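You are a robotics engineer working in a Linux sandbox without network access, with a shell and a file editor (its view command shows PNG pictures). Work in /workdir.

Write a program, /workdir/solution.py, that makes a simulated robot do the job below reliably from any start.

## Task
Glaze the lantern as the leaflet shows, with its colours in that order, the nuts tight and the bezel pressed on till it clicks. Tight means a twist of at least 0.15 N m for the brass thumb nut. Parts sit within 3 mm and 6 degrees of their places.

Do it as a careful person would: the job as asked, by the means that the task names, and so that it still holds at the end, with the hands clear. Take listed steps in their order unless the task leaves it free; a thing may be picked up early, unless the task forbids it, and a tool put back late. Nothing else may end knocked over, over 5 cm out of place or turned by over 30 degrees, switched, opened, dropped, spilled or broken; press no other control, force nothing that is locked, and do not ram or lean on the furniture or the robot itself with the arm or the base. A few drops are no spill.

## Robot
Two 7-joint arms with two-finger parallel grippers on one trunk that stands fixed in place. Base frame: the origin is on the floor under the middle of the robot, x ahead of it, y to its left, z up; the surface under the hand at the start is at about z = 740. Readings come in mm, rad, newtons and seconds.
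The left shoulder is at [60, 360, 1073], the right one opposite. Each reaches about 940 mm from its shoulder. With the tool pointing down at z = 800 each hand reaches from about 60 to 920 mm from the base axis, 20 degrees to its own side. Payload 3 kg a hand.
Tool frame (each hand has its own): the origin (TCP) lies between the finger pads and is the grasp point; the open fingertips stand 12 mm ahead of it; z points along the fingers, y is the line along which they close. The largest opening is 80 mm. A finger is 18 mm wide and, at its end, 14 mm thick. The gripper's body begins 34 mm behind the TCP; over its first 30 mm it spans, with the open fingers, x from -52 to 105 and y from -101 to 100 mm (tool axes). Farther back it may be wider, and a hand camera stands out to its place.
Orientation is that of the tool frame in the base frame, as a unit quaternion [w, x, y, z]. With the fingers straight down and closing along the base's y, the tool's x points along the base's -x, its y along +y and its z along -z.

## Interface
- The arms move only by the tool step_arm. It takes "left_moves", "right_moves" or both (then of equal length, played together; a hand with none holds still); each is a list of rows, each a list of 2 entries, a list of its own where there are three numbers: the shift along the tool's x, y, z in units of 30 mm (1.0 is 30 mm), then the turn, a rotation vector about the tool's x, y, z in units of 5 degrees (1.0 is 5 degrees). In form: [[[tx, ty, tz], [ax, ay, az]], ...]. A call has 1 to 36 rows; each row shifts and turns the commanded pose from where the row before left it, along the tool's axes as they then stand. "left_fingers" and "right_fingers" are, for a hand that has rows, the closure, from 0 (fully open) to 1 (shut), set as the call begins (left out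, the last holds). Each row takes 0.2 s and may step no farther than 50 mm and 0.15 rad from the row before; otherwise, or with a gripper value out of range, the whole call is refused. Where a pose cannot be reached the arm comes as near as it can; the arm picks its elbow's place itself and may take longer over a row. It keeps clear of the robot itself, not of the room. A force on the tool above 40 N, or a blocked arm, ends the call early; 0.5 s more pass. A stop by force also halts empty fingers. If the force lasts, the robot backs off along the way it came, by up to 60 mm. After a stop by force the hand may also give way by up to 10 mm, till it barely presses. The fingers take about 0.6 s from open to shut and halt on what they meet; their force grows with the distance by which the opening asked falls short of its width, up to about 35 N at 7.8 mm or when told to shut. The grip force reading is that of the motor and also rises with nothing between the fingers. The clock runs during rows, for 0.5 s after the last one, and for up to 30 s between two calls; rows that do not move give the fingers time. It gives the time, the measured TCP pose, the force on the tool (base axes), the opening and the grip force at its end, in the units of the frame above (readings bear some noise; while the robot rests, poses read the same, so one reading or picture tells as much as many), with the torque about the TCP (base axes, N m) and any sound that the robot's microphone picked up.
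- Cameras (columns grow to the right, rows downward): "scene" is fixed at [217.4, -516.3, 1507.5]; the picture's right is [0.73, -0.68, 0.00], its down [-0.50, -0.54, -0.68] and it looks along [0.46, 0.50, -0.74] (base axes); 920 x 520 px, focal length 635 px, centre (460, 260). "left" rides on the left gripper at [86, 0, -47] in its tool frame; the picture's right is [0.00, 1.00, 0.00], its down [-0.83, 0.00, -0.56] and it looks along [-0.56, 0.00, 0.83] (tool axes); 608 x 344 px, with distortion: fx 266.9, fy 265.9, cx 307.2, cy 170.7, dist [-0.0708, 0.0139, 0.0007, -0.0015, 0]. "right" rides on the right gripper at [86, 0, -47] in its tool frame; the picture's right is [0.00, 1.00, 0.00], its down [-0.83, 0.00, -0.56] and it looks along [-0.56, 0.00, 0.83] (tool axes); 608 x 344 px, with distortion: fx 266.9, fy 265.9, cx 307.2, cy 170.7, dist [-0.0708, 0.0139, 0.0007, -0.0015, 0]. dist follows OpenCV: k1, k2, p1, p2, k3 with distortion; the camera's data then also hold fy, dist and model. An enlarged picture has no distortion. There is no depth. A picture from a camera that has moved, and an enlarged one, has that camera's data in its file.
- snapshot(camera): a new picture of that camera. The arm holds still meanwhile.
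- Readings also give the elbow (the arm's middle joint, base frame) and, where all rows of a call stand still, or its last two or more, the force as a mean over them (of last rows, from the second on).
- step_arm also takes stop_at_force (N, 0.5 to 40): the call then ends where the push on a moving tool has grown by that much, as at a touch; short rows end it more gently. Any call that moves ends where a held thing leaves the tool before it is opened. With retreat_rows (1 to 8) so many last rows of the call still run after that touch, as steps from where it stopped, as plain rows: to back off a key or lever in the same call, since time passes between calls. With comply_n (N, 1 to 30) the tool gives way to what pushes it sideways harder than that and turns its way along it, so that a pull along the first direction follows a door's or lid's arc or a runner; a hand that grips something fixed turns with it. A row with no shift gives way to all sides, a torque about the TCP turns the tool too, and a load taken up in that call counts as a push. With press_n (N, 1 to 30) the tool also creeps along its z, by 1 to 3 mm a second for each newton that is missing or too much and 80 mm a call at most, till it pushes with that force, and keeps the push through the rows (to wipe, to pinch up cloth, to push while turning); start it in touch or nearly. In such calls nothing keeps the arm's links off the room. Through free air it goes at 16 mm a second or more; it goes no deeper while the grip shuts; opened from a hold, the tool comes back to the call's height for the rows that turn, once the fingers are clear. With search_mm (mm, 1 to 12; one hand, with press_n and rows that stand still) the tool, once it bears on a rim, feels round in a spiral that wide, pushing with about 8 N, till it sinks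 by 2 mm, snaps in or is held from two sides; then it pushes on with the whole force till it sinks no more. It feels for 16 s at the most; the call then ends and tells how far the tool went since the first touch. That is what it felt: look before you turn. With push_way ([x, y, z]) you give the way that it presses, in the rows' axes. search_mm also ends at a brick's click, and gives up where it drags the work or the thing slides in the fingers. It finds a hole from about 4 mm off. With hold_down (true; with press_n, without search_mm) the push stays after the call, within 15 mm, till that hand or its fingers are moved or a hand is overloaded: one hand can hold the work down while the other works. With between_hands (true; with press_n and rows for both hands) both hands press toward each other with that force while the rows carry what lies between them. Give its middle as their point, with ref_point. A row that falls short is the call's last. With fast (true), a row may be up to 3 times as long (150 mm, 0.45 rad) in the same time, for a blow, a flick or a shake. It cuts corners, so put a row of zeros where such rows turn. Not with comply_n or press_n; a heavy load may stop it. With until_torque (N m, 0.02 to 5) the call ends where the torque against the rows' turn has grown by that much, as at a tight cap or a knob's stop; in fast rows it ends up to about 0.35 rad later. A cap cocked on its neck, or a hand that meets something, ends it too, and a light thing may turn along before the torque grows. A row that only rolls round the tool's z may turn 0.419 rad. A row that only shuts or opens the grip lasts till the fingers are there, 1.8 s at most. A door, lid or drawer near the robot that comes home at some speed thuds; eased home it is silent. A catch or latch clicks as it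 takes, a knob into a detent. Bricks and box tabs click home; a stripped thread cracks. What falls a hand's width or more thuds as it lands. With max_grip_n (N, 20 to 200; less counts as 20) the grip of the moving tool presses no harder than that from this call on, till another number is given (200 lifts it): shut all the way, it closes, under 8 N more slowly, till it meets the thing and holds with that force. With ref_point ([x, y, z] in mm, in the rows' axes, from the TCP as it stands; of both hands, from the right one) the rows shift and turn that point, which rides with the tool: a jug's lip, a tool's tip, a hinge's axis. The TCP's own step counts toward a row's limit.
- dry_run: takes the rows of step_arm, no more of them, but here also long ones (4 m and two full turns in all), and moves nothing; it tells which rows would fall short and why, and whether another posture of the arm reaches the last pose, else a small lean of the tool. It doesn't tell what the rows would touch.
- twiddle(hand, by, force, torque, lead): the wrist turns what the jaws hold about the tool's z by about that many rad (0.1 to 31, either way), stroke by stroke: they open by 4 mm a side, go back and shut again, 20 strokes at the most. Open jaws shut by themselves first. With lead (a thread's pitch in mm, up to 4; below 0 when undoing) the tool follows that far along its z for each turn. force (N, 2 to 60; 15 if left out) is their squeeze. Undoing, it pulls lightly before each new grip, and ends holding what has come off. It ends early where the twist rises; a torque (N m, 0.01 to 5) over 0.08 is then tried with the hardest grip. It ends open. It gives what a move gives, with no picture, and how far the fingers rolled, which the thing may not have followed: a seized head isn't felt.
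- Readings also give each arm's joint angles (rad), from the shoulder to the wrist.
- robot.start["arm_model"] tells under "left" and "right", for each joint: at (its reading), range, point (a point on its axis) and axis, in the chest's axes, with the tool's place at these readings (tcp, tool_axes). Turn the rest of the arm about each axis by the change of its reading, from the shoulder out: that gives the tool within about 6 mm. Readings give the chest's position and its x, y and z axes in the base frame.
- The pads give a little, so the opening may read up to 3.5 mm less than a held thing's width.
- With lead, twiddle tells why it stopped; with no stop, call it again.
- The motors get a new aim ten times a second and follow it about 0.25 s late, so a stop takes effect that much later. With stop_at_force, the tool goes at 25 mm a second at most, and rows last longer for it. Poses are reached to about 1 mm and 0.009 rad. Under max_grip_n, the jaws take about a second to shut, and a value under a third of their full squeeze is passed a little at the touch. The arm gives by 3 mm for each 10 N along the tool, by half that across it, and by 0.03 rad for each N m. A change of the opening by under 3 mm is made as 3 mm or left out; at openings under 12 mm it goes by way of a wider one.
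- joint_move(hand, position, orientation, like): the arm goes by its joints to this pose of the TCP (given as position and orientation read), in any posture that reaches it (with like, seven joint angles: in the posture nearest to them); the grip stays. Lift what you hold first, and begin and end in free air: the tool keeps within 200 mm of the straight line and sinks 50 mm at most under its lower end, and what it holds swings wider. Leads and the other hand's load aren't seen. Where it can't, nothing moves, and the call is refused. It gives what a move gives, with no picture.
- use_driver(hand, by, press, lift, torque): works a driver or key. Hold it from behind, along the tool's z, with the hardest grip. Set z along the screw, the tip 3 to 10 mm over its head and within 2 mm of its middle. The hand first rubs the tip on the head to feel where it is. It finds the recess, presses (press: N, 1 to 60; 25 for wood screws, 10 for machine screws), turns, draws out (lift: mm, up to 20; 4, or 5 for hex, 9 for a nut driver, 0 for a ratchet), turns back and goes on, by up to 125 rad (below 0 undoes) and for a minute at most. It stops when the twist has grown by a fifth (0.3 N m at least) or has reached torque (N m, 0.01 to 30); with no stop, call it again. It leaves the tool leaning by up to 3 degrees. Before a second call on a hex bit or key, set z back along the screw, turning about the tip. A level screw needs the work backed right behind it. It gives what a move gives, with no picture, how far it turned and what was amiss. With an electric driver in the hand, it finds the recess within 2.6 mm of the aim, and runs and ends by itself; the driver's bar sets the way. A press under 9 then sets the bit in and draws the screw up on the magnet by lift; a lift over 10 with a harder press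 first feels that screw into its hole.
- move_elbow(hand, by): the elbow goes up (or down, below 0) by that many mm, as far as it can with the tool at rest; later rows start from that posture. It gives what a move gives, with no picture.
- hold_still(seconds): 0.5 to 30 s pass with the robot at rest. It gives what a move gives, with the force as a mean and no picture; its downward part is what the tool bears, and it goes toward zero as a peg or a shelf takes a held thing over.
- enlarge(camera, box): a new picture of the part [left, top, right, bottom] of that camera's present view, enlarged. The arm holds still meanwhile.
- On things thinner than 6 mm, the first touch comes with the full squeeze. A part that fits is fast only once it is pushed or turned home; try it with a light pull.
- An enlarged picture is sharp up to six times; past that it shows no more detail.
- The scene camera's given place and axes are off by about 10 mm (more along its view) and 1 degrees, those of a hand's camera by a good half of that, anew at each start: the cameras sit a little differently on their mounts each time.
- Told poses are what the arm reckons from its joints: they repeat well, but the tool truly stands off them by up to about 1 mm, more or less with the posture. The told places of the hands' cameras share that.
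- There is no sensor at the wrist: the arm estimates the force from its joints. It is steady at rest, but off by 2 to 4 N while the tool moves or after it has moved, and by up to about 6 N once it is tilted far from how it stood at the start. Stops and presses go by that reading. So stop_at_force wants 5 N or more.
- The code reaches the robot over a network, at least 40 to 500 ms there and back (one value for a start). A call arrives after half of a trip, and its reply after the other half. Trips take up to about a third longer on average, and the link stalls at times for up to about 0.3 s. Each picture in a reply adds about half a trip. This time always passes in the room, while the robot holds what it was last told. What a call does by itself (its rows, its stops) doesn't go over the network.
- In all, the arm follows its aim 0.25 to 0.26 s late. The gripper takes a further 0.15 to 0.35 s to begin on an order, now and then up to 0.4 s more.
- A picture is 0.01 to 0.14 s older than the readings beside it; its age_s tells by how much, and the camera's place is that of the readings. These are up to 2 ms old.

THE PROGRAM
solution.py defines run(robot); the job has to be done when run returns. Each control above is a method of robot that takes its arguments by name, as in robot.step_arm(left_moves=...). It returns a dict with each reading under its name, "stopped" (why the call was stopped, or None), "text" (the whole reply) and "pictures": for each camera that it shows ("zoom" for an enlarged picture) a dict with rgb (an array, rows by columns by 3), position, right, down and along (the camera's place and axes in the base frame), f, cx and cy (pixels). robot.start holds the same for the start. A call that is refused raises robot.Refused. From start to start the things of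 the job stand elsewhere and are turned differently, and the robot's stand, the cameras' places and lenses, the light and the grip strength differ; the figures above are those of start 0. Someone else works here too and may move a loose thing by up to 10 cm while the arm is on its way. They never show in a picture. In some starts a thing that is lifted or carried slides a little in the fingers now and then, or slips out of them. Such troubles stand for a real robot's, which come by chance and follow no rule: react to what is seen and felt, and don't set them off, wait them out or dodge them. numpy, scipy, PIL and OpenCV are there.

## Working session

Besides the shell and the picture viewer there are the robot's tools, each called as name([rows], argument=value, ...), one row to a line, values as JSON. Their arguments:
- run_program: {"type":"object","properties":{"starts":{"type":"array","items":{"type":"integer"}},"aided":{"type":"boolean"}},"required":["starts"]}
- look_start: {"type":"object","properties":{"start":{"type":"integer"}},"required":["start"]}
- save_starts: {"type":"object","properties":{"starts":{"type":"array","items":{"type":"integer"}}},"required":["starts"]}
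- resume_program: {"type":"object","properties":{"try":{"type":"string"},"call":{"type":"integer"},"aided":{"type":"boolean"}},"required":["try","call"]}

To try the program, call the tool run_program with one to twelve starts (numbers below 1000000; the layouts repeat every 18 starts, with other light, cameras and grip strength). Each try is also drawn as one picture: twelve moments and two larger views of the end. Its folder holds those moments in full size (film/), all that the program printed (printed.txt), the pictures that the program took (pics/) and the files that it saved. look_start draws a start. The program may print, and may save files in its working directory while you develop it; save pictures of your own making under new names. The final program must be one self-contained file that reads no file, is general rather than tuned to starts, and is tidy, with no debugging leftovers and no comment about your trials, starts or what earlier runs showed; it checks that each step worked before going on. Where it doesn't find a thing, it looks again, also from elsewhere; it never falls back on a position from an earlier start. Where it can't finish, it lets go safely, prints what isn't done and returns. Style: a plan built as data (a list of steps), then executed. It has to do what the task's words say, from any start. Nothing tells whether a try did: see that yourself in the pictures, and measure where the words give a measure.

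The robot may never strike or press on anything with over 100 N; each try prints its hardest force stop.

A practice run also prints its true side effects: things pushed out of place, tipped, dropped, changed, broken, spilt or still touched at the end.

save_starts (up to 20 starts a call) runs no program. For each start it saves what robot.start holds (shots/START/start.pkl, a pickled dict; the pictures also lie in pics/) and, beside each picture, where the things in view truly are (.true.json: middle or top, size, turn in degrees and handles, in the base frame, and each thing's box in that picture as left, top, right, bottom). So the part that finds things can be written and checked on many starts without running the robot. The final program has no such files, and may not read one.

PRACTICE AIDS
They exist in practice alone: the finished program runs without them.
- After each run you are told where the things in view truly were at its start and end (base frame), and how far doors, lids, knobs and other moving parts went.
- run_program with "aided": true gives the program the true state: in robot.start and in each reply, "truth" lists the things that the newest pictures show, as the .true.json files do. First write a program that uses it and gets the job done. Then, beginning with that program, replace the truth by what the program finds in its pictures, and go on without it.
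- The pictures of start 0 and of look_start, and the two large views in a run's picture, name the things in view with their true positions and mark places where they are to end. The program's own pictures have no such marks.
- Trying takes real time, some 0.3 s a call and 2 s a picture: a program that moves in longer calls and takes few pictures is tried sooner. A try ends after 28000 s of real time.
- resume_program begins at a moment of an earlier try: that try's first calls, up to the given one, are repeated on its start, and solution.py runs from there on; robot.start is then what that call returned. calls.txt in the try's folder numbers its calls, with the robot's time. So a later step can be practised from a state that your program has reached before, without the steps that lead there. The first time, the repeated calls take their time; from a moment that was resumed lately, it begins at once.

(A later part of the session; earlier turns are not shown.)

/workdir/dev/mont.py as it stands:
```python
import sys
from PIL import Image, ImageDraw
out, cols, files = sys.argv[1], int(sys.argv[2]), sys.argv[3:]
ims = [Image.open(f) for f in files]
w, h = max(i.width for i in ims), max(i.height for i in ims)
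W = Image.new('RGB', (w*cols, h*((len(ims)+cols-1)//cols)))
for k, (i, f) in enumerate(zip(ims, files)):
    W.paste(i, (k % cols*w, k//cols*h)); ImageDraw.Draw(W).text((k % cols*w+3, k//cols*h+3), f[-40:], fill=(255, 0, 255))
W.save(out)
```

run_program(starts=[0,2,8,11,13,5], aided=true)

```text
start 0: the program ran to its end; ended at 58 s after 39 calls; force stops 0; side effects: none; picture: runs/009_start0/film.png
truly, at the start (base frame, mm): battery candle middle [750.0, 200.0, 805.0], turned 0.0 degrees; glass chimney middle [842.0, 180.0, 807.0], turned 0.0 degrees; orange lantern pane middle [670.0, 205.0, 795.0], turned -90.0 degrees; leaded frieze middle [670.0, -405.0, 775.0], turned -90.0 degrees; green lantern pane middle [670.0, 25.0, 795.0], turned -90.0 degrees; leaded frieze middle [670.0, -225.0, 775.0], turned -90.0 degrees; blue lantern pane middle [670.0, 115.0, 795.0], turned -90.0 degrees; leaded frieze middle [670.0, -315.0, 775.0], turned -90.0 degrees; orange lantern pane middle [605.0, 115.0, 795.0], turned -90.0 degrees; leaded frieze middle [605.0, -315.0, 775.0], turned -90.0 degrees; green lantern pane middle [605.0, 205.0, 795.0], turned -90.0 degrees; leaded frieze middle [605.0, -405.0, 775.0], turned -90.0 degrees; blue lantern pane middle [605.0, 25.0, 795.0], turned -90.0 degrees; leaded frieze middle [605.0, -225.0, 775.0], turned -90.0 degrees; lantern roof middle [798.0, -345.0, 779.0], turned -90.0 degrees; red glass roundel middle [750.0, 100.0, 780.0], turned 0.0 degrees
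truly, at the end (base frame, mm): battery candle middle [750.0, 200.0, 805.0], turned 0.0 degrees; glass chimney middle [842.0, 180.0, 807.0], turned 0.0 degrees; orange lantern pane middle [670.0, 205.0, 795.0], turned -90.0 degrees; leaded frieze middle [670.0, -405.0, 775.0], turned -90.0 degrees; green lantern pane middle [670.0, 25.0, 795.0], turned -90.0 degrees; leaded frieze middle [670.0, -225.0, 775.0], turned -90.0 degrees; blue lantern pane middle [670.0, 115.0, 795.0], turned -90.0 degrees; leaded frieze middle [670.0, -315.0, 775.0], turned -90.0 degrees; orange lantern pane middle [605.0, 115.0, 795.0], turned -90.0 degrees; leaded frieze middle [605.0, -315.0, 775.0], turned -90.0 degrees; green lantern pane middle [605.0, 205.0, 795.0], turned -90.0 degrees; leaded frieze middle [605.0, -405.0, 775.0], turned -90.0 degrees; blue lantern pane middle [605.0, 25.0, 795.0], turned -90.0 degrees; leaded frieze middle [605.0, -225.0, 775.0], turned -90.0 degrees; lantern roof middle [798.0, -345.0, 779.0], turned -90.0 degrees; red glass roundel middle [750.0, 100.0, 780.0], turned 0.0 degrees
 -0.9, -1.7] T [0.1, 0.1, -0.03] gap 79.9 grip 0.1 J [0.077, 0.689, 0.456, 1.368, -0.592, 1.07, -1.843] stop  []
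right5 t 23.3 p [ 743.2 -109.9  990.1] err [-0.2 -0.2  1.2] [ 0.1 -0.1  0.1] F [1.0, -0.1, -1.7] T [0.0, 0.09, 0.08] gap 79.9 grip 0.1 J [-0.278, 0.572, 0.696, 1.778, -0.646, 0.536, -2.738] stop  []
right6 t 25.1 p [779.9 -96.4 992.7] err [-0.1 -0.1  0.6] [ 0.2 -0.2  0.2] F [0.3, -1.0, -0.5] T [0.11, 0.07, 0.1] gap 79.9 grip 0.1 J [-0.079, 0.845, 0.679, 1.19, -0.534, 1.183, -2.911] stop  []
 t 31.3 p [ 450.  -430.1 1049.9] err [ 0.  -0.1 -0.1] [ 0.2 -0.3 -0. ] F [0.6, 0.3, -1.2] T [0.14, 0.25, -0.11] gap 79.9 grip 0.1 J [-0.583, -0.476, 0.386, 2.578, 0.209, 1.016, -0.347] stop  []
left0 t 35.1 p [710.3 -60.7 990.3] err [ 0.2  0.5 -0.4] [-0.  -0.1  0.3] F [-1.2, -2.2, -2.4] T [0.07, -0.18, 0.05] gap 79.9 grip 0.0 J [0.483, 0.871, 0.166, 0.963, -0.131, 1.314, 0.054] stop  []
left1 t 37.9 p [720.8 -48.2 989.9] err [ 0.8 -0.1 -0.8] [0.  0.  0.2] F [-0.5, -2.4, -1.6] T [0.21, -0.01, 0.08] gap 79.9 grip 0.0 J [0.389, 0.902, 0.312, 0.93, -0.25, 1.34, -0.974] stop  []
left2 t 41.5 p [709.2 -60.  965.6] err [ 0.5  0.3 -0.1] [-0.1 -0.   0.2] F [-0.9, -1.6, 0.2] T [0.27, -0.01, 0.37] gap 79.9 grip 0.1 J [0.49, 0.606, 0.091, 1.672, -0.117, 0.344, 0.08] stop  []
left3 t 45.0 p [702.8 -75.4 989.9] err [ 0.6  0.2 -0.8] [ 0.1 -0.1 -0.1] F [-0.2, -2.9, -2.0] T [0.36, 0.0, 0.12] gap 79.9 grip 0.1 J [0.654, 0.881, -0.11, 0.939, 0.084, 1.325, 1.035] stop  []
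left4 t 48.4 p [751.6 -69.3 990.8] err [ 0.1  0.9 -0.2] [ 0.  -0.2  0.1] F [0.5, -1.5, -1.8] T [0.13, 0.04, 0.01] gap 79.9 grip 0.1 J [0.557, 0.901, -0.11, 0.963, 0.428, 1.127, 1.948] stop  []
SHORT [730.73205928 -74.56791165 982.3810906 ] [740.  -72.  985.6] chest axes: [[1.0, 0.0, 0.0], [0.0, 1.0, 0.0], [0.0, 0.0, 1.0]]
left5 t 51.3 p [740.  -72.  985.6] err [0. 0. 0.] [0. 0. 0.] F [-1.5, -2.3, 0.4] T [0.29, -0.03, 0.24] gap 79.9 grip 0.1 J [1.295, 1.204, -1.321, 1.33, 1.59, 1.161, 2.075] stop  []
 t 56.8 p [ 450.8  430.  1049.7] err [ 0.8  0.  -0.3] [ 0.  -0.  -0.1] F [1.3, -1.5, -2.6] T [0.06, 0.16, -0.16] gap 79.9 grip 0.0 J [1.843, 0.84, -2.143, 2.525, 0.719, 1.253, -0.763] stop  []
[250, 100, 350, 200] {'f': 912.4, 'cx': 328.6, 'cy': 244.7, 'rgb': (346, 608, 3)}
[280, 50, 330, 250] {'f': 453.8, 'cx': 307.6, 'cy': 209.3, 'rgb': (346, 608, 3)}
[200, 100, 400, 150] {'f': 799.0, 'cx': 325.6, 'cy': 311.8, 'rgb': (346, 608, 3)}
[290, 160, 320, 180] {'f': 3822.1, 'cx': 335.3, 'cy': 182.9, 'rgb': (346, 608, 3)}

start 2: the program ran to its end; ended at 56 s after 39 calls; force stops 0; side effects: none; picture: runs/009_start2/film.png
truly, at the start (base frame, mm): battery candle middle [750.0, 150.0, 805.0], turned 0.0 degrees; glass chimney middle [842.0, 130.0, 807.0], turned 0.0 degrees; orange lantern pane middle [670.0, 155.0, 795.0], turned -90.0 degrees; leaded frieze middle [670.0, -455.0, 775.0], turned -90.0 degrees; green lantern pane middle [670.0, -25.0, 795.0], turned -90.0 degrees; leaded frieze middle [670.0, -275.0, 775.0], turned -90.0 degrees; blue lantern pane middle [670.0, 65.0, 795.0], turned -90.0 degrees; leaded frieze middle [670.0, -365.0, 775.0], turned -90.0 degrees; orange lantern pane middle [605.0, 65.0, 795.0], turned -90.0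 degrees; leaded frieze middle [605.0, -365.0, 775.0], turned -90.0 degrees; green lantern pane middle [605.0, 155.0, 795.0], turned -90.0 degrees; leaded frieze middle [605.0, -455.0, 775.0], turned -90.0 degrees; blue lantern pane middle [605.0, -25.0, 795.0], turned -90.0 degrees; leaded frieze middle [605.0, -275.0, 775.0], turned -90.0 degrees; lantern roof middle [798.0, -395.0, 779.0], turned -90.0 degrees; red glass roundel middle [750.0, 50.0, 780.0], turned 0.0 degrees
truly, at the end (base frame, mm): battery candle middle [750.0, 150.0, 805.0], turned 0.0 degrees; glass chimney middle [842.0, 130.0, 807.0], turned 0.0 degrees; orange lantern pane middle [670.0, 155.0, 795.0], turned -90.0 degrees; leaded frieze middle [670.0, -455.0, 775.0], turned -90.0 degrees; green lantern pane middle [670.0, -25.0, 795.0], turned -90.0 degrees; leaded frieze middle [670.0, -275.0, 775.0], turned -90.0 degrees; blue lantern pane middle [670.0, 65.0, 795.0], turned -90.0 degrees; leaded frieze middle [670.0, -365.0, 775.0], turned -90.0 degrees; orange lantern pane middle [605.0, 65.0, 795.0], turned -90.0 degrees; leaded frieze middle [605.0, -365.0, 775.0], turned -90.0 degrees; green lantern pane middle [605.0, 155.0, 795.0], turned -90.0 degrees; leaded frieze middle [605.0, -455.0, 775.0], turned -90.0 degrees; blue lantern pane middle [605.0, -25.0, 795.0], turned -90.0 degrees; leaded frieze middle [605.0, -275.0, 775.0], turned -90.0 degrees; lantern roof middle [798.0, -395.0, 779.0], turned -90.0 degrees; red glass roundel middle [750.0, 50.0, 780.0], turned 0.0 degrees
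 [-0.016, 0.635, 0.468, 1.461, -0.583, 1.037, -1.829] stop  []
right5 t 22.9 p [ 742.6 -158.9  989.2] err [-0.3 -0.9  0.3] [-0.1  0.  -0. ] F [0.4, -0.3, 1.2] T [-0.03, -0.09, 0.11] gap 80.1 grip 0.0 J [-0.391, 0.539, 0.735, 1.841, -0.661, 0.52, -2.717] stop  []
right6 t 24.9 p [ 779.9 -147.5  992.9] err [-0.3 -0.5  0.8] [-0.1 -0.   0.1] F [-1.0, 0.6, -1.0] T [0.0, -0.4, 0.18] gap 80.1 grip 0.2 J [-0.197, 0.796, 0.717, 1.293, -0.545, 1.157, -2.887] stop  []
 t 31.1 p [ 449.4 -429.8 1050.4] err [-0.6  0.2  0.4] [ 0.2 -0.1 -0. ] F [-0.2, 0.2, -0.9] T [-0.04, -0.24, 0.07] gap 80.1 grip 0.0 J [-0.625, -0.487, 0.426, 2.576, 0.232, 1.026, -0.365] stop  []
left0 t 35.0 p [690.1 -92.3 989.9] err [ 0.   0.3 -0.8] [ 0.1 -0.  -0. ] F [-1.4, 0.4, -0.9] T [-0.12, -0.1, 0.02] gap 80.1 grip 0.0 J [0.508, 0.883, 0.213, 0.948, -0.171, 1.325, 0.063] stop  []
left1 t 37.8 p [697.5 -78.5 990.4] err [-0.4  0.2 -0.3] [ 0.1 -0.2  0. ] F [-0.9, -0.5, -0.2] T [0.06, 0.01, 0.14] gap 80.1 grip 0.1 J [0.408, 0.888, 0.36, 0.967, -0.286, 1.326, -0.958] stop  []
left2 t 41.4 p [ 710.  -106.9  965.2] err [-0.7  0.5 -0.5] [-0.2  0.2 -0.3] F [-1.4, 0.2, 0.2] T [-0.05, 0.03, -0.06] gap 80.1 grip 0.1 J [0.504, 0.693, 0.14, 1.525, -0.162, 0.41, 0.093] stop  []
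left3 t 45.0 p [ 679.1 -104.2  990.1] err [-0.3  0.2 -0.6] [-0.1  0.1  0. ] F [-1.3, -1.0, 0.3] T [0.12, 0.1, -0.13] gap 80.1 grip 0.0 J [0.675, 0.862, -0.059, 0.97, 0.049, 1.311, 1.049] stop  []
left4 t 48.5 p [ 730.  -103.6  990.2] err [-0.8  0.4 -0.8] [-0.   0.2  0.1] F [-1.6, -0.4, 0.1] T [0.07, -0.07, -0.13] gap 80.1 grip 0.0 J [0.581, 0.909, -0.068, 0.946, 0.393, 1.136, 1.963] stop  []
SHORT [ 732.00693605 -122.70001138  982.3810906 ] [ 729.4 -113.8  986.4] chest axes: [[1.0, -0.0001, 0.0001], [0.0001, 1.0, 0.0], [-0.0001, 0.0, 1.0]]
left5 t 50.6 p [ 729.4 -113.8  986.4] err [0. 0. 0.] [0. 0. 0.] F [-1.2, -0.3, -0.9] T [0.06, 0.15, -0.02] gap 80.1 grip 0.0 J [1.264, 1.204, -1.276, 1.213, 1.545, 1.178, 2.079] stop  []
 t 55.4 p [ 450.5  430.9 1047. ] err [ 0.5  0.9 -3. ] [-0.5 -0.1 -0.1] F [-0.5, -1.4, -0.1] T [0.2, -0.09, -0.02] gap 80.1 grip 0.2 J [1.868, 0.806, -2.159, 2.532, 0.698, 1.229, -0.747] stop  []
[250, 100, 350, 200] {'f': 912.4, 'cx': 328.6, 'cy': 244.7, 'rgb': (346, 608, 3)}
[280, 50, 330, 250] {'f': 453.8, 'cx': 307.6, 'cy': 209.3, 'rgb': (346, 608, 3)}
[200, 100, 400, 150] {'f': 799.0, 'cx': 325.6, 'cy': 311.8, 'rgb': (346, 608, 3)}
[290, 160, 320, 180] {'f': 3822.1, 'cx': 335.3, 'cy': 182.9, 'rgb': (346, 608, 3)}

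start 8: the program ran to its end; ended at 60 s after 39 calls; force stops 0; side effects: none; picture: runs/009_start8/film.png
truly, at the start (base frame, mm): battery candle middle [750.0, 50.0, 805.0], turned 0.0 degrees; glass chimney middle [842.0, 30.0, 807.0], turned 0.0 degrees; orange lantern pane middle [670.0, 55.0, 795.0], turned -90.0 degrees; leaded frieze middle [670.0, -555.0, 775.0], turned -90.0 degrees; green lantern pane middle [670.0, -125.0, 795.0], turned -90.0 degrees; leaded frieze middle [670.0, -375.0, 775.0], turned -90.0 degrees; blue lantern pane middle [670.0, -35.0, 795.0], turned -90.0 degrees; leaded frieze middle [670.0, -465.0, 775.0], turned -90.0 degrees; orange lantern pane middle [605.0, -35.0, 795.0], turned -90.0 degrees; leaded frieze middle [605.0, -465.0, 775.0], turned -90.0 degrees; green lantern pane middle [605.0, 55.0, 795.0], turned -90.0 degrees; leaded frieze middle [605.0, -555.0, 775.0], turned -90.0 degrees; blue lantern pane middle [605.0, -125.0, 795.0], turned -90.0 degrees; leaded frieze middle [605.0, -375.0, 775.0], turned -90.0 degrees; lantern roof middle [798.0, -495.0, 779.0], turned -90.0 degrees; red glass roundel middle [750.0, -50.0, 780.0], turned 0.0 degrees
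truly, at the end (base frame, mm): battery candle middle [750.0, 50.0, 805.0], turned 0.0 degrees; glass chimney middle [842.0, 30.0, 807.0], turned 0.0 degrees; orange lantern pane middle [670.0, 55.0, 795.0], turned -90.0 degrees; leaded frieze middle [670.0, -555.0, 775.0], turned -90.0 degrees; green lantern pane middle [670.0, -125.0, 795.0], turned -90.0 degrees; leaded frieze middle [670.0, -375.0, 775.0], turned -90.0 degrees; blue lantern pane middle [670.0, -35.0, 795.0], turned -90.0 degrees; leaded frieze middle [670.0, -465.0, 775.0], turned -90.0 degrees; orange lantern pane middle [605.0, -35.0, 795.0], turned -90.0 degrees; leaded frieze middle [605.0, -465.0, 775.0], turned -90.0 degrees; green lantern pane middle [605.0, 55.0, 795.0], turned -90.0 degrees; leaded frieze middle [605.0, -555.0, 775.0], turned -90.0 degrees; blue lantern pane middle [605.0, -125.0, 795.0], turned -90.0 degrees; leaded frieze middle [605.0, -375.0, 775.0], turned -90.0 degrees; lantern roof middle [798.0, -495.0, 779.0], turned -90.0 degrees; red glass roundel middle [750.0, -50.0, 780.0], turned 0.0 degrees
, -0.03] gap 80.0 grip 0.1 J [-0.145, 0.553, 0.435, 1.581, -0.548, 0.979, -1.824] stop  []
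right5 t 24.7 p [ 741.5 -254.8  988.7] err [-0.5 -0.5 -0.2] [-0.1  0.1 -0.3] F [-0.1, 2.5, 1.6] T [-0.26, 0.17, 0.05] gap 80.0 grip 0.0 J [-0.517, 0.456, 0.698, 1.941, -0.595, 0.463, -2.74] stop  []
right6 t 26.6 p [ 780.6 -248.9  991.5] err [ 0.1 -0.5 -0.6] [-0.2  0.   0. ] F [-1.9, 0.2, 0.0] T [0.12, -0.2, 0.1] gap 80.0 grip 0.1 J [-0.36, 0.705, 0.693, 1.433, -0.492, 1.087, -2.887] stop  []
 t 32.8 p [ 449.8 -430.  1050. ] err [-0.2  0.   0. ] [-0.1 -0.2  0.1] F [0.0, 0.7, 0.7] T [0.09, 0.11, 0.09] gap 80.0 grip 0.1 J [-0.646, -0.49, 0.447, 2.576, 0.239, 1.023, -0.374] stop  []
left0 t 37.0 p [ 648.2 -145.3  991.5] err [ 0.6 -0.5  0.8] [ 0.1 -0.1 -0. ] F [-1.1, -0.1, -0.2] T [-0.16, 0.01, 0.01] gap 80.0 grip 0.0 J [0.571, 0.883, 0.258, 0.951, -0.206, 1.326, 0.077] stop  []
left1 t 40.0 p [ 658.8 -134.7  991.7] err [ 0.6 -0.3  1. ] [-0.  -0.2  0.1] F [0.9, 0.1, -0.4] T [-0.18, 0.2, 0.0] gap 80.0 grip 0.0 J [0.483, 0.911, 0.398, 0.934, -0.321, 1.346, -0.949] stop  []
left2 t 43.8 p [ 715.1 -202.5  966.6] err [ 0.5 -0.1  0.9] [-0.2  0.  -0.3] F [0.0, 1.4, 0.0] T [-0.06, 0.02, -0.03] gap 80.0 grip 0.1 J [0.588, 0.939, 0.19, 1.094, -0.22, 0.599, 0.096] stop  []
left3 t 47.5 p [ 640.  -156.7  991.5] err [1.1 0.2 0.8] [ 0.  -0.1 -0.1] F [0.4, 1.7, -0.2] T [-0.26, 0.0, 0.07] gap 80.0 grip 0.1 J [0.721, 0.88, 0.014, 0.935, -0.012, 1.325, 1.068] stop  []
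left4 t 51.1 p [ 687.5 -160.   991.5] err [1.  0.5 0.5] [ 0.  -0.1  0.2] F [-0.4, 1.0, 1.1] T [-0.1, -0.12, 0.24] gap 80.0 grip 0.0 J [0.63, 0.904, 0.003, 0.953, 0.33, 1.124, 1.986] stop  []
SHORT [ 734.51373578 -219.51250521  982.3810906 ] [ 705.8 -183.7  988.5] chest axes: [[1.0, -0.0001, 0.0], [0.0001, 1.0, 0.0], [0.0, 0.0, 1.0]]
left5 t 53.4 p [ 705.8 -183.7  988.5] err [0. 0. 0.] [0. 0. 0.] F [-0.3, -0.4, 1.4] T [-0.13, -0.14, 0.3] gap 80.0 grip 0.1 J [1.183, 1.285, -1.299, 0.939, 1.576, 1.297, 2.073] stop  []
 t 58.0 p [ 449.   429.9 1050.3] err [-1.  -0.1  0.3] [ 0.1 -0.1  0.2] F [1.1, 0.4, 1.8] T [0.07, 0.17, 0.07] gap 80.0 grip 0.1 J [1.815, 0.883, -2.129, 2.525, 0.752, 1.283, -0.787] stop  []
[250, 100, 350, 200] {'f': 912.4, 'cx': 328.6, 'cy': 244.7, 'rgb': (346, 608, 3)}
[280, 50, 330, 250] {'f': 453.8, 'cx': 307.6, 'cy': 209.3, 'rgb': (346, 608, 3)}
[200, 100, 400, 150] {'f': 799.0, 'cx': 325.6, 'cy': 311.8, 'rgb': (346, 608, 3)}
[290, 160, 320, 180] {'f': 3822.1, 'cx': 335.3, 'cy': 182.9, 'rgb': (346, 608, 3)}

start 11: the program ran to its end; ended at 53 s after 39 calls; force stops 0; side effects: none; picture: runs/009_start11/film.png
truly, at the start (base frame, mm): battery candle middle [750.0, 250.0, 805.0], turned 0.0 degrees; glass chimney middle [842.0, 230.0, 807.0], turned 0.0 degrees; orange lantern pane middle [670.0, 255.0, 795.0], turned -90.0 degrees; leaded frieze middle [670.0, -355.0, 775.0], turned -90.0 degrees; green lantern pane middle [670.0, 75.0, 795.0], turned -90.0 degrees; leaded frieze middle [670.0, -175.0, 775.0], turned -90.0 degrees; blue lantern pane middle [670.0, 165.0, 795.0], turned -90.0 degrees; leaded frieze middle [670.0, -265.0, 775.0], turned -90.0 degrees; orange lantern pane middle [605.0, 165.0,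 795.0], turned -90.0 degrees; leaded frieze middle [605.0, -265.0, 775.0], turned -90.0 degrees; green lantern pane middle [605.0, 255.0, 795.0], turned -90.0 degrees; leaded frieze middle [605.0, -355.0, 775.0], turned -90.0 degrees; blue lantern pane middle [605.0, 75.0, 795.0], turned -90.0 degrees; leaded frieze middle [605.0, -175.0, 775.0], turned -90.0 degrees; lantern roof middle [798.0, -295.0, 779.0], turned -90.0 degrees; red glass roundel middle [750.0, 150.0, 780.0], turned 0.0 degrees
truly, at the end (base frame, mm): battery candle middle [750.0, 250.0, 805.0], turned 0.0 degrees; glass chimney middle [842.0, 230.0, 807.0], turned 0.0 degrees; orange lantern pane middle [670.0, 255.0, 795.0], turned -90.0 degrees; leaded frieze middle [670.0, -355.0, 775.0], turned -90.0 degrees; green lantern pane middle [670.0, 75.0, 795.0], turned -90.0 degrees; leaded frieze middle [670.0, -175.0, 775.0], turned -90.0 degrees; blue lantern pane middle [670.0, 165.0, 795.0], turned -90.0 degrees; leaded frieze middle [670.0, -265.0, 775.0], turned -90.0 degrees; orange lantern pane middle [605.0, 165.0, 795.0], turned -90.0 degrees; leaded frieze middle [605.0, -265.0, 775.0], turned -90.0 degrees; green lantern pane middle [605.0, 255.0, 795.0], turned -90.0 degrees; leaded frieze middle [605.0, -355.0, 775.0], turned -90.0 degrees; blue lantern pane middle [605.0, 75.0, 795.0], turned -90.0 degrees; leaded frieze middle [605.0, -175.0, 775.0], turned -90.0 degrees; lantern roof middle [798.0, -295.0, 779.0], turned -90.0 degrees; red glass roundel middle [750.0, 150.0, 780.0], turned 0.0 degrees
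-0.14, 0.02, 0.03] gap 80.0 grip 0.0 J [0.185, 0.754, 0.417, 1.251, -0.574, 1.105, -1.873] stop  []
right5 t 20.8 p [744.3 -62.2 989.1] err [ 0.2 -0.9  0.2] [-0.2  0.1  0. ] F [-1.0, 0.3, 0.5] T [-0.06, 0.06, -0.09] gap 80.0 grip 0.0 J [-0.166, 0.62, 0.661, 1.691, -0.635, 0.571, -2.758] stop  []
right6 t 22.5 p [779.4 -46.1 992.2] err [-0.4 -0.4  0.1] [ 0.4 -0.1  0.1] F [-2.4, 0.9, 0.3] T [-0.12, -0.1, 0.16] gap 80.0 grip 0.1 J [0.051, 0.918, 0.641, 1.038, -0.525, 1.237, -2.939] stop  []
 t 28.9 p [ 449.3 -429.5 1049.3] err [-0.7  0.5 -0.7] [ 0.2 -0.  -0.1] F [0.0, 0.7, -0.1] T [-0.01, 0.08, 0.11] gap 80.0 grip 0.1 J [-0.513, -0.464, 0.319, 2.578, 0.171, 1.014, -0.312] stop  []
left0 t 32.6 p [731.3 -27.9 989.9] err [-0.2 -0.1 -0.8] [0.1 0.2 0.2] F [0.3, -0.8, 1.6] T [0.34, 0.01, -0.08] gap 80.0 grip 0.1 J [0.417, 0.883, 0.199, 0.946, -0.155, 1.328, 0.061] stop  []
left1 t 35.3 p [738.3 -12.4 990.1] err [-0.1 -0.1 -0.6] [0.1 0.1 0.2] F [-0.5, -1.0, 1.7] T [0.29, -0.15, -0.1] gap 80.0 grip 0.1 J [0.318, 0.888, 0.342, 0.962, -0.272, 1.332, -0.963] stop  []
left2 t 38.8 p [706.3 -13.4 965.8] err [-0.5  0.1  0.1] [-0.2 -0.1 -0.3] F [-1.8, 1.9, 1.4] T [-0.07, 0.04, -0.12] gap 80.0 grip 0.1 J [0.408, 0.532, 0.117, 1.796, -0.143, 0.291, 0.093] stop  []
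left3 t 42.4 p [720.8 -41.1 990. ] err [-0.8  0.4 -0.7] [ 0.2 -0.3 -0.2] F [-0.8, 0.1, -1.6] T [0.06, 0.01, 0.04] gap 80.0 grip 0.0 J [0.595, 0.855, -0.087, 0.984, 0.065, 1.302, 1.042] stop  []
left4 t 45.7 p [768.  -31.1 990.7] err [-0.4  0.3 -0.3] [-0.1  0.1 -0.2] F [-1.0, 0.9, 0.1] T [0.08, -0.07, 0.21] gap 80.0 grip 0.1 J [0.501, 0.873, -0.098, 1.011, 0.424, 1.114, 1.937] stop  []
SHORT [729.48426825 -26.60688633 982.3810906 ] [742.9 -27.6 985.1] chest axes: [[1.0, -0.0001, 0.0001], [0.0001, 1.0, 0.0], [-0.0001, 0.0, 1.0]]
left5 t 47.8 p [742.9 -27.6 985.1] err [0. 0. 0.] [0. 0. 0.] F [-2.4, 0.7, -0.4] T [-0.14, -0.01, -0.06] gap 80.0 grip 0.1 J [1.328, 1.14, -1.297, 1.47, 1.562, 1.073, 2.075] stop  []
 t 52.8 p [ 451.8  431.4 1050.4] err [1.8 1.4 0.4] [-0.1  0.2 -0.5] F [-0.2, -1.9, 0.0] T [0.18, -0.1, -0.06] gap 80.0 grip 0.0 J [1.894, 0.775, -2.18, 2.525, 0.658, 1.215, -0.724] stop  []
[250, 100, 350, 200] {'f': 912.4, 'cx': 328.6, 'cy': 244.7, 'rgb': (346, 608, 3)}
[280, 50, 330, 250] {'f': 453.8, 'cx': 307.6, 'cy': 209.3, 'rgb': (346, 608, 3)}
[200, 100, 400, 150] {'f': 799.0, 'cx': 325.6, 'cy': 311.8, 'rgb': (346, 608, 3)}
[290, 160, 320, 180] {'f': 3822.1, 'cx': 335.3, 'cy': 182.9, 'rgb': (346, 608, 3)}

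start 13: the program ran to its end; ended at 64 s after 39 calls; force stops 0; side effects: none; picture: runs/009_start13/film.png
truly, at the start (base frame, mm): battery candle middle [800.0, 250.0, 805.0], turned 0.0 degrees; glass chimney middle [892.0, 230.0, 807.0], turned 0.0 degrees; orange lantern pane middle [720.0, 255.0, 795.0], turned -90.0 degrees; leaded frieze middle [720.0, -355.0, 775.0], turned -90.0 degrees; green lantern pane middle [720.0, 75.0, 795.0], turned -90.0 degrees; leaded frieze middle [720.0, -175.0, 775.0], turned -90.0 degrees; blue lantern pane middle [720.0, 165.0, 795.0], turned -90.0 degrees; leaded frieze middle [720.0, -265.0, 775.0], turned -90.0 degrees; orange lantern pane middle [655.0, 165.0, 795.0], turned -90.0 degrees; leaded frieze middle [655.0, -265.0, 775.0], turned -90.0 degrees; green lantern pane middle [655.0, 255.0, 795.0], turned -90.0 degrees; leaded frieze middle [655.0, -355.0, 775.0], turned -90.0 degrees; blue lantern pane middle [655.0, 75.0, 795.0], turned -90.0 degrees; leaded frieze middle [655.0, -175.0, 775.0], turned -90.0 degrees; lantern roof middle [848.0, -295.0, 779.0], turned -90.0 degrees; red glass roundel middle [800.0, 150.0, 780.0], turned 0.0 degrees
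truly, at the end (base frame, mm): battery candle middle [800.0, 250.0, 805.0], turned 0.0 degrees; glass chimney middle [892.0, 230.0, 807.0], turned 0.0 degrees; orange lantern pane middle [720.0, 255.0, 795.0], turned -90.0 degrees; leaded frieze middle [720.0, -355.0, 775.0], turned -90.0 degrees; green lantern pane middle [720.0, 75.0, 795.0], turned -90.0 degrees; leaded frieze middle [720.0, -175.0, 775.0], turned -90.0 degrees; blue lantern pane middle [720.0, 165.0, 795.0], turned -90.0 degrees; leaded frieze middle [720.0, -265.0, 775.0], turned -90.0 degrees; orange lantern pane middle [655.0, 165.0, 795.0], turned -90.0 degrees; leaded frieze middle [655.0, -265.0, 775.0], turned -90.0 degrees; green lantern pane middle [655.0, 255.0, 795.0], turned -90.0 degrees; leaded frieze middle [655.0, -355.0, 775.0], turned -90.0 degrees; blue lantern pane middle [655.0, 75.0, 795.0], turned -90.0 degrees; leaded frieze middle [655.0, -175.0, 775.0], turned -90.0 degrees; lantern roof middle [848.0, -295.0, 779.0], turned -90.0 degrees; red glass roundel middle [800.0, 150.0, 780.0], turned 0.0 degrees
T [0.07, -0.02, 0.0] gap 80.1 grip 0.1 J [0.246, 0.935, 0.384, 0.922, -0.571, 1.23, -1.936] stop  []
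right5 t 25.5 p [793.9 -60.4 989.3] err [0.1 0.3 0.4] [-0.2  0.  -0. ] F [-0.6, 0.1, -1.9] T [-0.24, -0.27, -0.1] gap 80.1 grip 0.0 J [-0.094, 0.759, 0.627, 1.452, -0.639, 0.668, -2.796] stop  []
right6 t 27.8 p [796.7 -59.9 991.4] err [ 0.1 -0.3 -0.7] [0.  0.2 0.1] F [-0.9, 0.5, -0.2] T [-0.17, -0.22, 0.13] gap 80.1 grip 0.1 J [0.079, 0.979, 0.618, 0.909, -0.525, 1.295, -2.964] stop  []
 t 34.4 p [ 450.  -429.9 1050.2] err [0.  0.1 0.2] [ 0.2 -0.1 -0.2] F [1.1, 0.6, 0.1] T [-0.07, 0.1, -0.14] gap 80.1 grip 0.0 J [-0.508, -0.463, 0.314, 2.576, 0.168, 1.014, -0.309] stop  []
left0 t 38.5 p [741.1  -8.3 991.2] err [-0.2 -0.7  0.5] [-0.2  0.1  0.2] F [0.7, -0.7, -1.0] T [0.01, 0.13, 0.04] gap 80.1 grip 0.0 J [0.375, 0.876, 0.22, 0.958, -0.171, 1.325, 0.07] stop  []
left1 t 41.8 p [749.8   5.5 991.8] err [-0.2 -0.5  1.1] [0.2 0.  0.3] F [-0.6, -0.5, 0.3] T [-0.16, -0.09, 0.06] gap 80.1 grip 0.0 J [0.284, 0.902, 0.36, 0.939, -0.29, 1.344, -0.956] stop  []
left2 t 45.9 p [755.  -15.8 967.1] err [-0.7 -0.5  1.4] [ 0.1  0.2 -0.2] F [0.3, 0.3, -0.1] T [-0.25, -0.01, -0.07] gap 80.1 grip 0.1 J [0.375, 0.658, 0.136, 1.58, -0.169, 0.391, 0.103] stop  []
left3 t 50.0 p [733.9 -22.2 991. ] err [-0.9  0.1  0.3] [ 0.1 -0.3  0. ] F [0.6, 0.9, -1.9] T [-0.17, 0.14, -0.06] gap 80.1 grip 0.0 J [0.552, 0.862, -0.063, 0.967, 0.045, 1.307, 1.052] stop  []
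left4 t 53.9 p [785.6 -14.7 991.7] err [-0.2  0.2  0.7] [-0.1  0.2 -0.2] F [-1.0, -0.6, 0.4] T [-0.15, -0.13, -0.04] gap 80.1 grip 0.1 J [0.45, 0.922, -0.065, 0.925, 0.389, 1.145, 1.965] stop  []
SHORT [778.82055955 -27.79603704 982.3810906 ] [781.4 -21.6 986.9] chest axes: [[1.0, -0.0001, 0.0002], [0.0001, 1.0, 0.0], [-0.0002, 0.0, 1.0]]
left5 t 56.5 p [781.4 -21.6 986.9] err [0. 0. 0.] [0. 0. 0.] F [0.4, -1.3, -0.8] T [-0.11, -0.03, -0.1] gap 80.1 grip 0.1 J [1.155, 1.196, -1.278, 1.25, 1.55, 1.168, 2.072] stop  []
 t 62.0 p [ 448.7  429.3 1050. ] err [-1.3 -0.7  0. ] [-0.1  0.   0. ] F [2.3, -1.4, -1.3] T [0.03, 0.15, 0.06] gap 80.1 grip 0.1 J [1.862, 0.831, -2.159, 2.532, 0.709, 1.248, -0.752] stop  []
[250, 100, 350, 200] {'f': 912.4, 'cx': 328.6, 'cy': 244.7, 'rgb': (346, 608, 3)}
[280, 50, 330, 250] {'f': 453.8, 'cx': 307.6, 'cy': 209.3, 'rgb': (346, 608, 3)}
[200, 100, 400, 150] {'f': 799.0, 'cx': 325.6, 'cy': 311.8, 'rgb': (346, 608, 3)}
[290, 160, 320, 180] {'f': 3822.1, 'cx': 335.3, 'cy': 182.9, 'rgb': (346, 608, 3)}

start 5: the program ran to its end; ended at 61 s after 39 calls; force stops 0; side effects: none; picture: runs/009_start5/film.png
truly, at the start (base frame, mm): battery candle middle [750.0, 100.0, 805.0], turned 0.0 degrees; glass chimney middle [842.0, 80.0, 807.0], turned 0.0 degrees; orange lantern pane middle [670.0, 105.0, 795.0], turned -90.0 degrees; leaded frieze middle [670.0, -505.0, 775.0], turned -90.0 degrees; green lantern pane middle [670.0, -75.0, 795.0], turned -90.0 degrees; leaded frieze middle [670.0, -325.0, 775.0], turned -90.0 degrees; blue lantern pane middle [670.0, 15.0, 795.0], turned -90.0 degrees; leaded frieze middle [670.0, -415.0, 775.0], turned -90.0 degrees; orange lantern pane middle [605.0, 15.0,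 795.0], turned -90.0 degrees; leaded frieze middle [605.0, -415.0, 775.0], turned -90.0 degrees; green lantern pane middle [605.0, 105.0, 795.0], turned -90.0 degrees; leaded frieze middle [605.0, -505.0, 775.0], turned -90.0 degrees; blue lantern pane middle [605.0, -75.0, 795.0], turned -90.0 degrees; leaded frieze middle [605.0, -325.0, 775.0], turned -90.0 degrees; lantern roof middle [798.0, -445.0, 779.0], turned -90.0 degrees; red glass roundel middle [750.0, 0.0, 780.0], turned 0.0 degrees
truly, at the end (base frame, mm): battery candle middle [750.0, 100.0, 805.0], turned 0.0 degrees; glass chimney middle [842.0, 80.0, 807.0], turned 0.0 degrees; orange lantern pane middle [670.0, 105.0, 795.0], turned -90.0 degrees; leaded frieze middle [670.0, -505.0, 775.0], turned -90.0 degrees; green lantern pane middle [670.0, -75.0, 795.0], turned -90.0 degrees; leaded frieze middle [670.0, -325.0, 775.0], turned -90.0 degrees; blue lantern pane middle [670.0, 15.0, 795.0], turned -90.0 degrees; leaded frieze middle [670.0, -415.0, 775.0], turned -90.0 degrees; orange lantern pane middle [605.0, 15.0, 795.0], turned -90.0 degrees; leaded frieze middle [605.0, -415.0, 775.0], turned -90.0 degrees; green lantern pane middle [605.0, 105.0, 795.0], turned -90.0 degrees; leaded frieze middle [605.0, -505.0, 775.0], turned -90.0 degrees; blue lantern pane middle [605.0, -75.0, 795.0], turned -90.0 degrees; leaded frieze middle [605.0, -325.0, 775.0], turned -90.0 degrees; lantern roof middle [798.0, -445.0, 779.0], turned -90.0 degrees; red glass roundel middle [750.0, 0.0, 780.0], turned 0.0 degrees
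, -0.05] gap 80.0 grip 0.0 J [-0.091, 0.592, 0.463, 1.531, -0.572, 1.007, -1.824] stop  []
right5 t 24.5 p [ 742.2 -206.3  988.7] err [-0.2 -0.1 -0.2] [-0.1  0.1 -0.1] F [0.7, 2.0, -0.3] T [-0.16, -0.01, -0.14] gap 80.0 grip 0.0 J [-0.463, 0.497, 0.726, 1.897, -0.639, 0.49, -2.719] stop  []
right6 t 26.6 p [ 780.3 -198.   991. ] err [-0.1 -0.3 -1.1] [0.  0.2 0.1] F [-0.2, 0.8, 0.2] T [-0.03, 0.13, -0.01] gap 80.0 grip 0.2 J [-0.288, 0.75, 0.716, 1.375, -0.524, 1.119, -2.882] stop  []
 t 32.8 p [ 449.3 -429.8 1050.2] err [-0.7  0.2  0.2] [-0.  -0.  -0.1] F [2.1, 1.5, -1.6] T [-0.07, 0.34, -0.01] gap 80.0 grip 0.0 J [-0.648, -0.489, 0.447, 2.573, 0.239, 1.028, -0.37] stop  []
left0 t 37.1 p [ 669.5 -120.3  991.6] err [0.3 0.2 0.9] [-0.1 -0.2  0.4] F [-0.6, 2.3, 1.2] T [-0.5, -0.14, -0.08] gap 80.0 grip 0.1 J [0.571, 0.878, 0.18, 0.948, -0.143, 1.323, 0.058] stop  []
left1 t 40.1 p [ 678.3 -107.1  991.4] err [1.  0.3 0.7] [-0.1 -0.2  0.2] F [-1.0, -0.6, 0.8] T [0.02, 0.02, -0.09] gap 80.0 grip 0.1 J [0.469, 0.888, 0.328, 0.956, -0.262, 1.328, -0.967] stop  []
left2 t 43.9 p [ 713.6 -154.6  966.7] err [0.9 0.2 1. ] [ 0.  -0.2  0.1] F [0.0, 2.2, 0.7] T [-0.11, -0.04, 0.01] gap 80.0 grip 0.0 J [0.583, 0.796, 0.11, 1.337, -0.143, 0.489, 0.08] stop  []
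left3 t 47.8 p [ 658.7 -131.1  991.3] err [0.4 0.3 0.6] [ 0.2  0.  -0.1] F [-0.1, -0.1, -1.2] T [-0.1, 0.01, 0.01] gap 80.0 grip 0.1 J [0.73, 0.871, -0.077, 0.953, 0.059, 1.323, 1.044] stop  []
left4 t 51.4 p [ 710.2 -133.6  991.5] err [1.2 0.5 0.5] [-0.2  0.1  0.1] F [-0.2, 2.1, 1.7] T [-0.1, -0.05, 0.04] gap 80.0 grip 0.0 J [0.63, 0.916, -0.077, 0.934, 0.403, 1.14, 1.962] stop  []
SHORT [ 733.27167178 -171.02083174  982.3810906 ] [ 720.3 -150.6  988.2] chest axes: [[1.0, -0.0001, 0.0], [0.0001, 1.0, 0.0], [0.0, 0.0, 1.0]]
left5 t 53.9 p [ 720.3 -150.6  988.2] err [0. 0. 0.] [0. 0. 0.] F [-0.3, 1.7, 1.4] T [-0.19, -0.04, 0.11] gap 80.0 grip 0.0 J [1.218, 1.243, -1.278, 1.068, 1.548, 1.241, 2.07] stop  []
 t 58.9 p [ 449.1  429.8 1049.3] err [-0.9 -0.2 -0.7] [-0.1 -0.1  0. ] F [-0.6, 0.0, 0.6] T [-0.06, -0.04, 0.0] gap 80.0 grip 0.1 J [1.855, 0.836, -2.152, 2.531, 0.716, 1.25, -0.757] stop  []
[250, 100, 350, 200] {'f': 912.4, 'cx': 328.6, 'cy': 244.7, 'rgb': (346, 608, 3)}
[280, 50, 330, 250] {'f': 453.8, 'cx': 307.6, 'cy': 209.3, 'rgb': (346, 608, 3)}
[200, 100, 400, 150] {'f': 799.0, 'cx': 325.6, 'cy': 311.8, 'rgb': (346, 608, 3)}
[290, 160, 320, 180] {'f': 3822.1, 'cx': 335.3, 'cy': 182.9, 'rgb': (346, 608, 3)}
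```

```bash
cd /workdir; ls runs
```

```text
002_start0
003_start0
004_start0
005_start0
006_start0
007_start0
008_start0
009_start0
009_start11
009_start13
009_start2
009_start5
009_start8
```

```bash
cd /workdir
cd runs; python3 ../dev/mont.py /tmp/a.png 3 009_start{0,2,8,11,13,5}/survey.png 009_start{0,2,8,11,13,5}/right0.png;  python3 ../dev/mont.py /tmp/b.png 3 009_start13/right?.png 009_start13/left?.png 009_start8/left[025].png 009_start{13,8}/leftfingers.png
```

```text
(no output)
```

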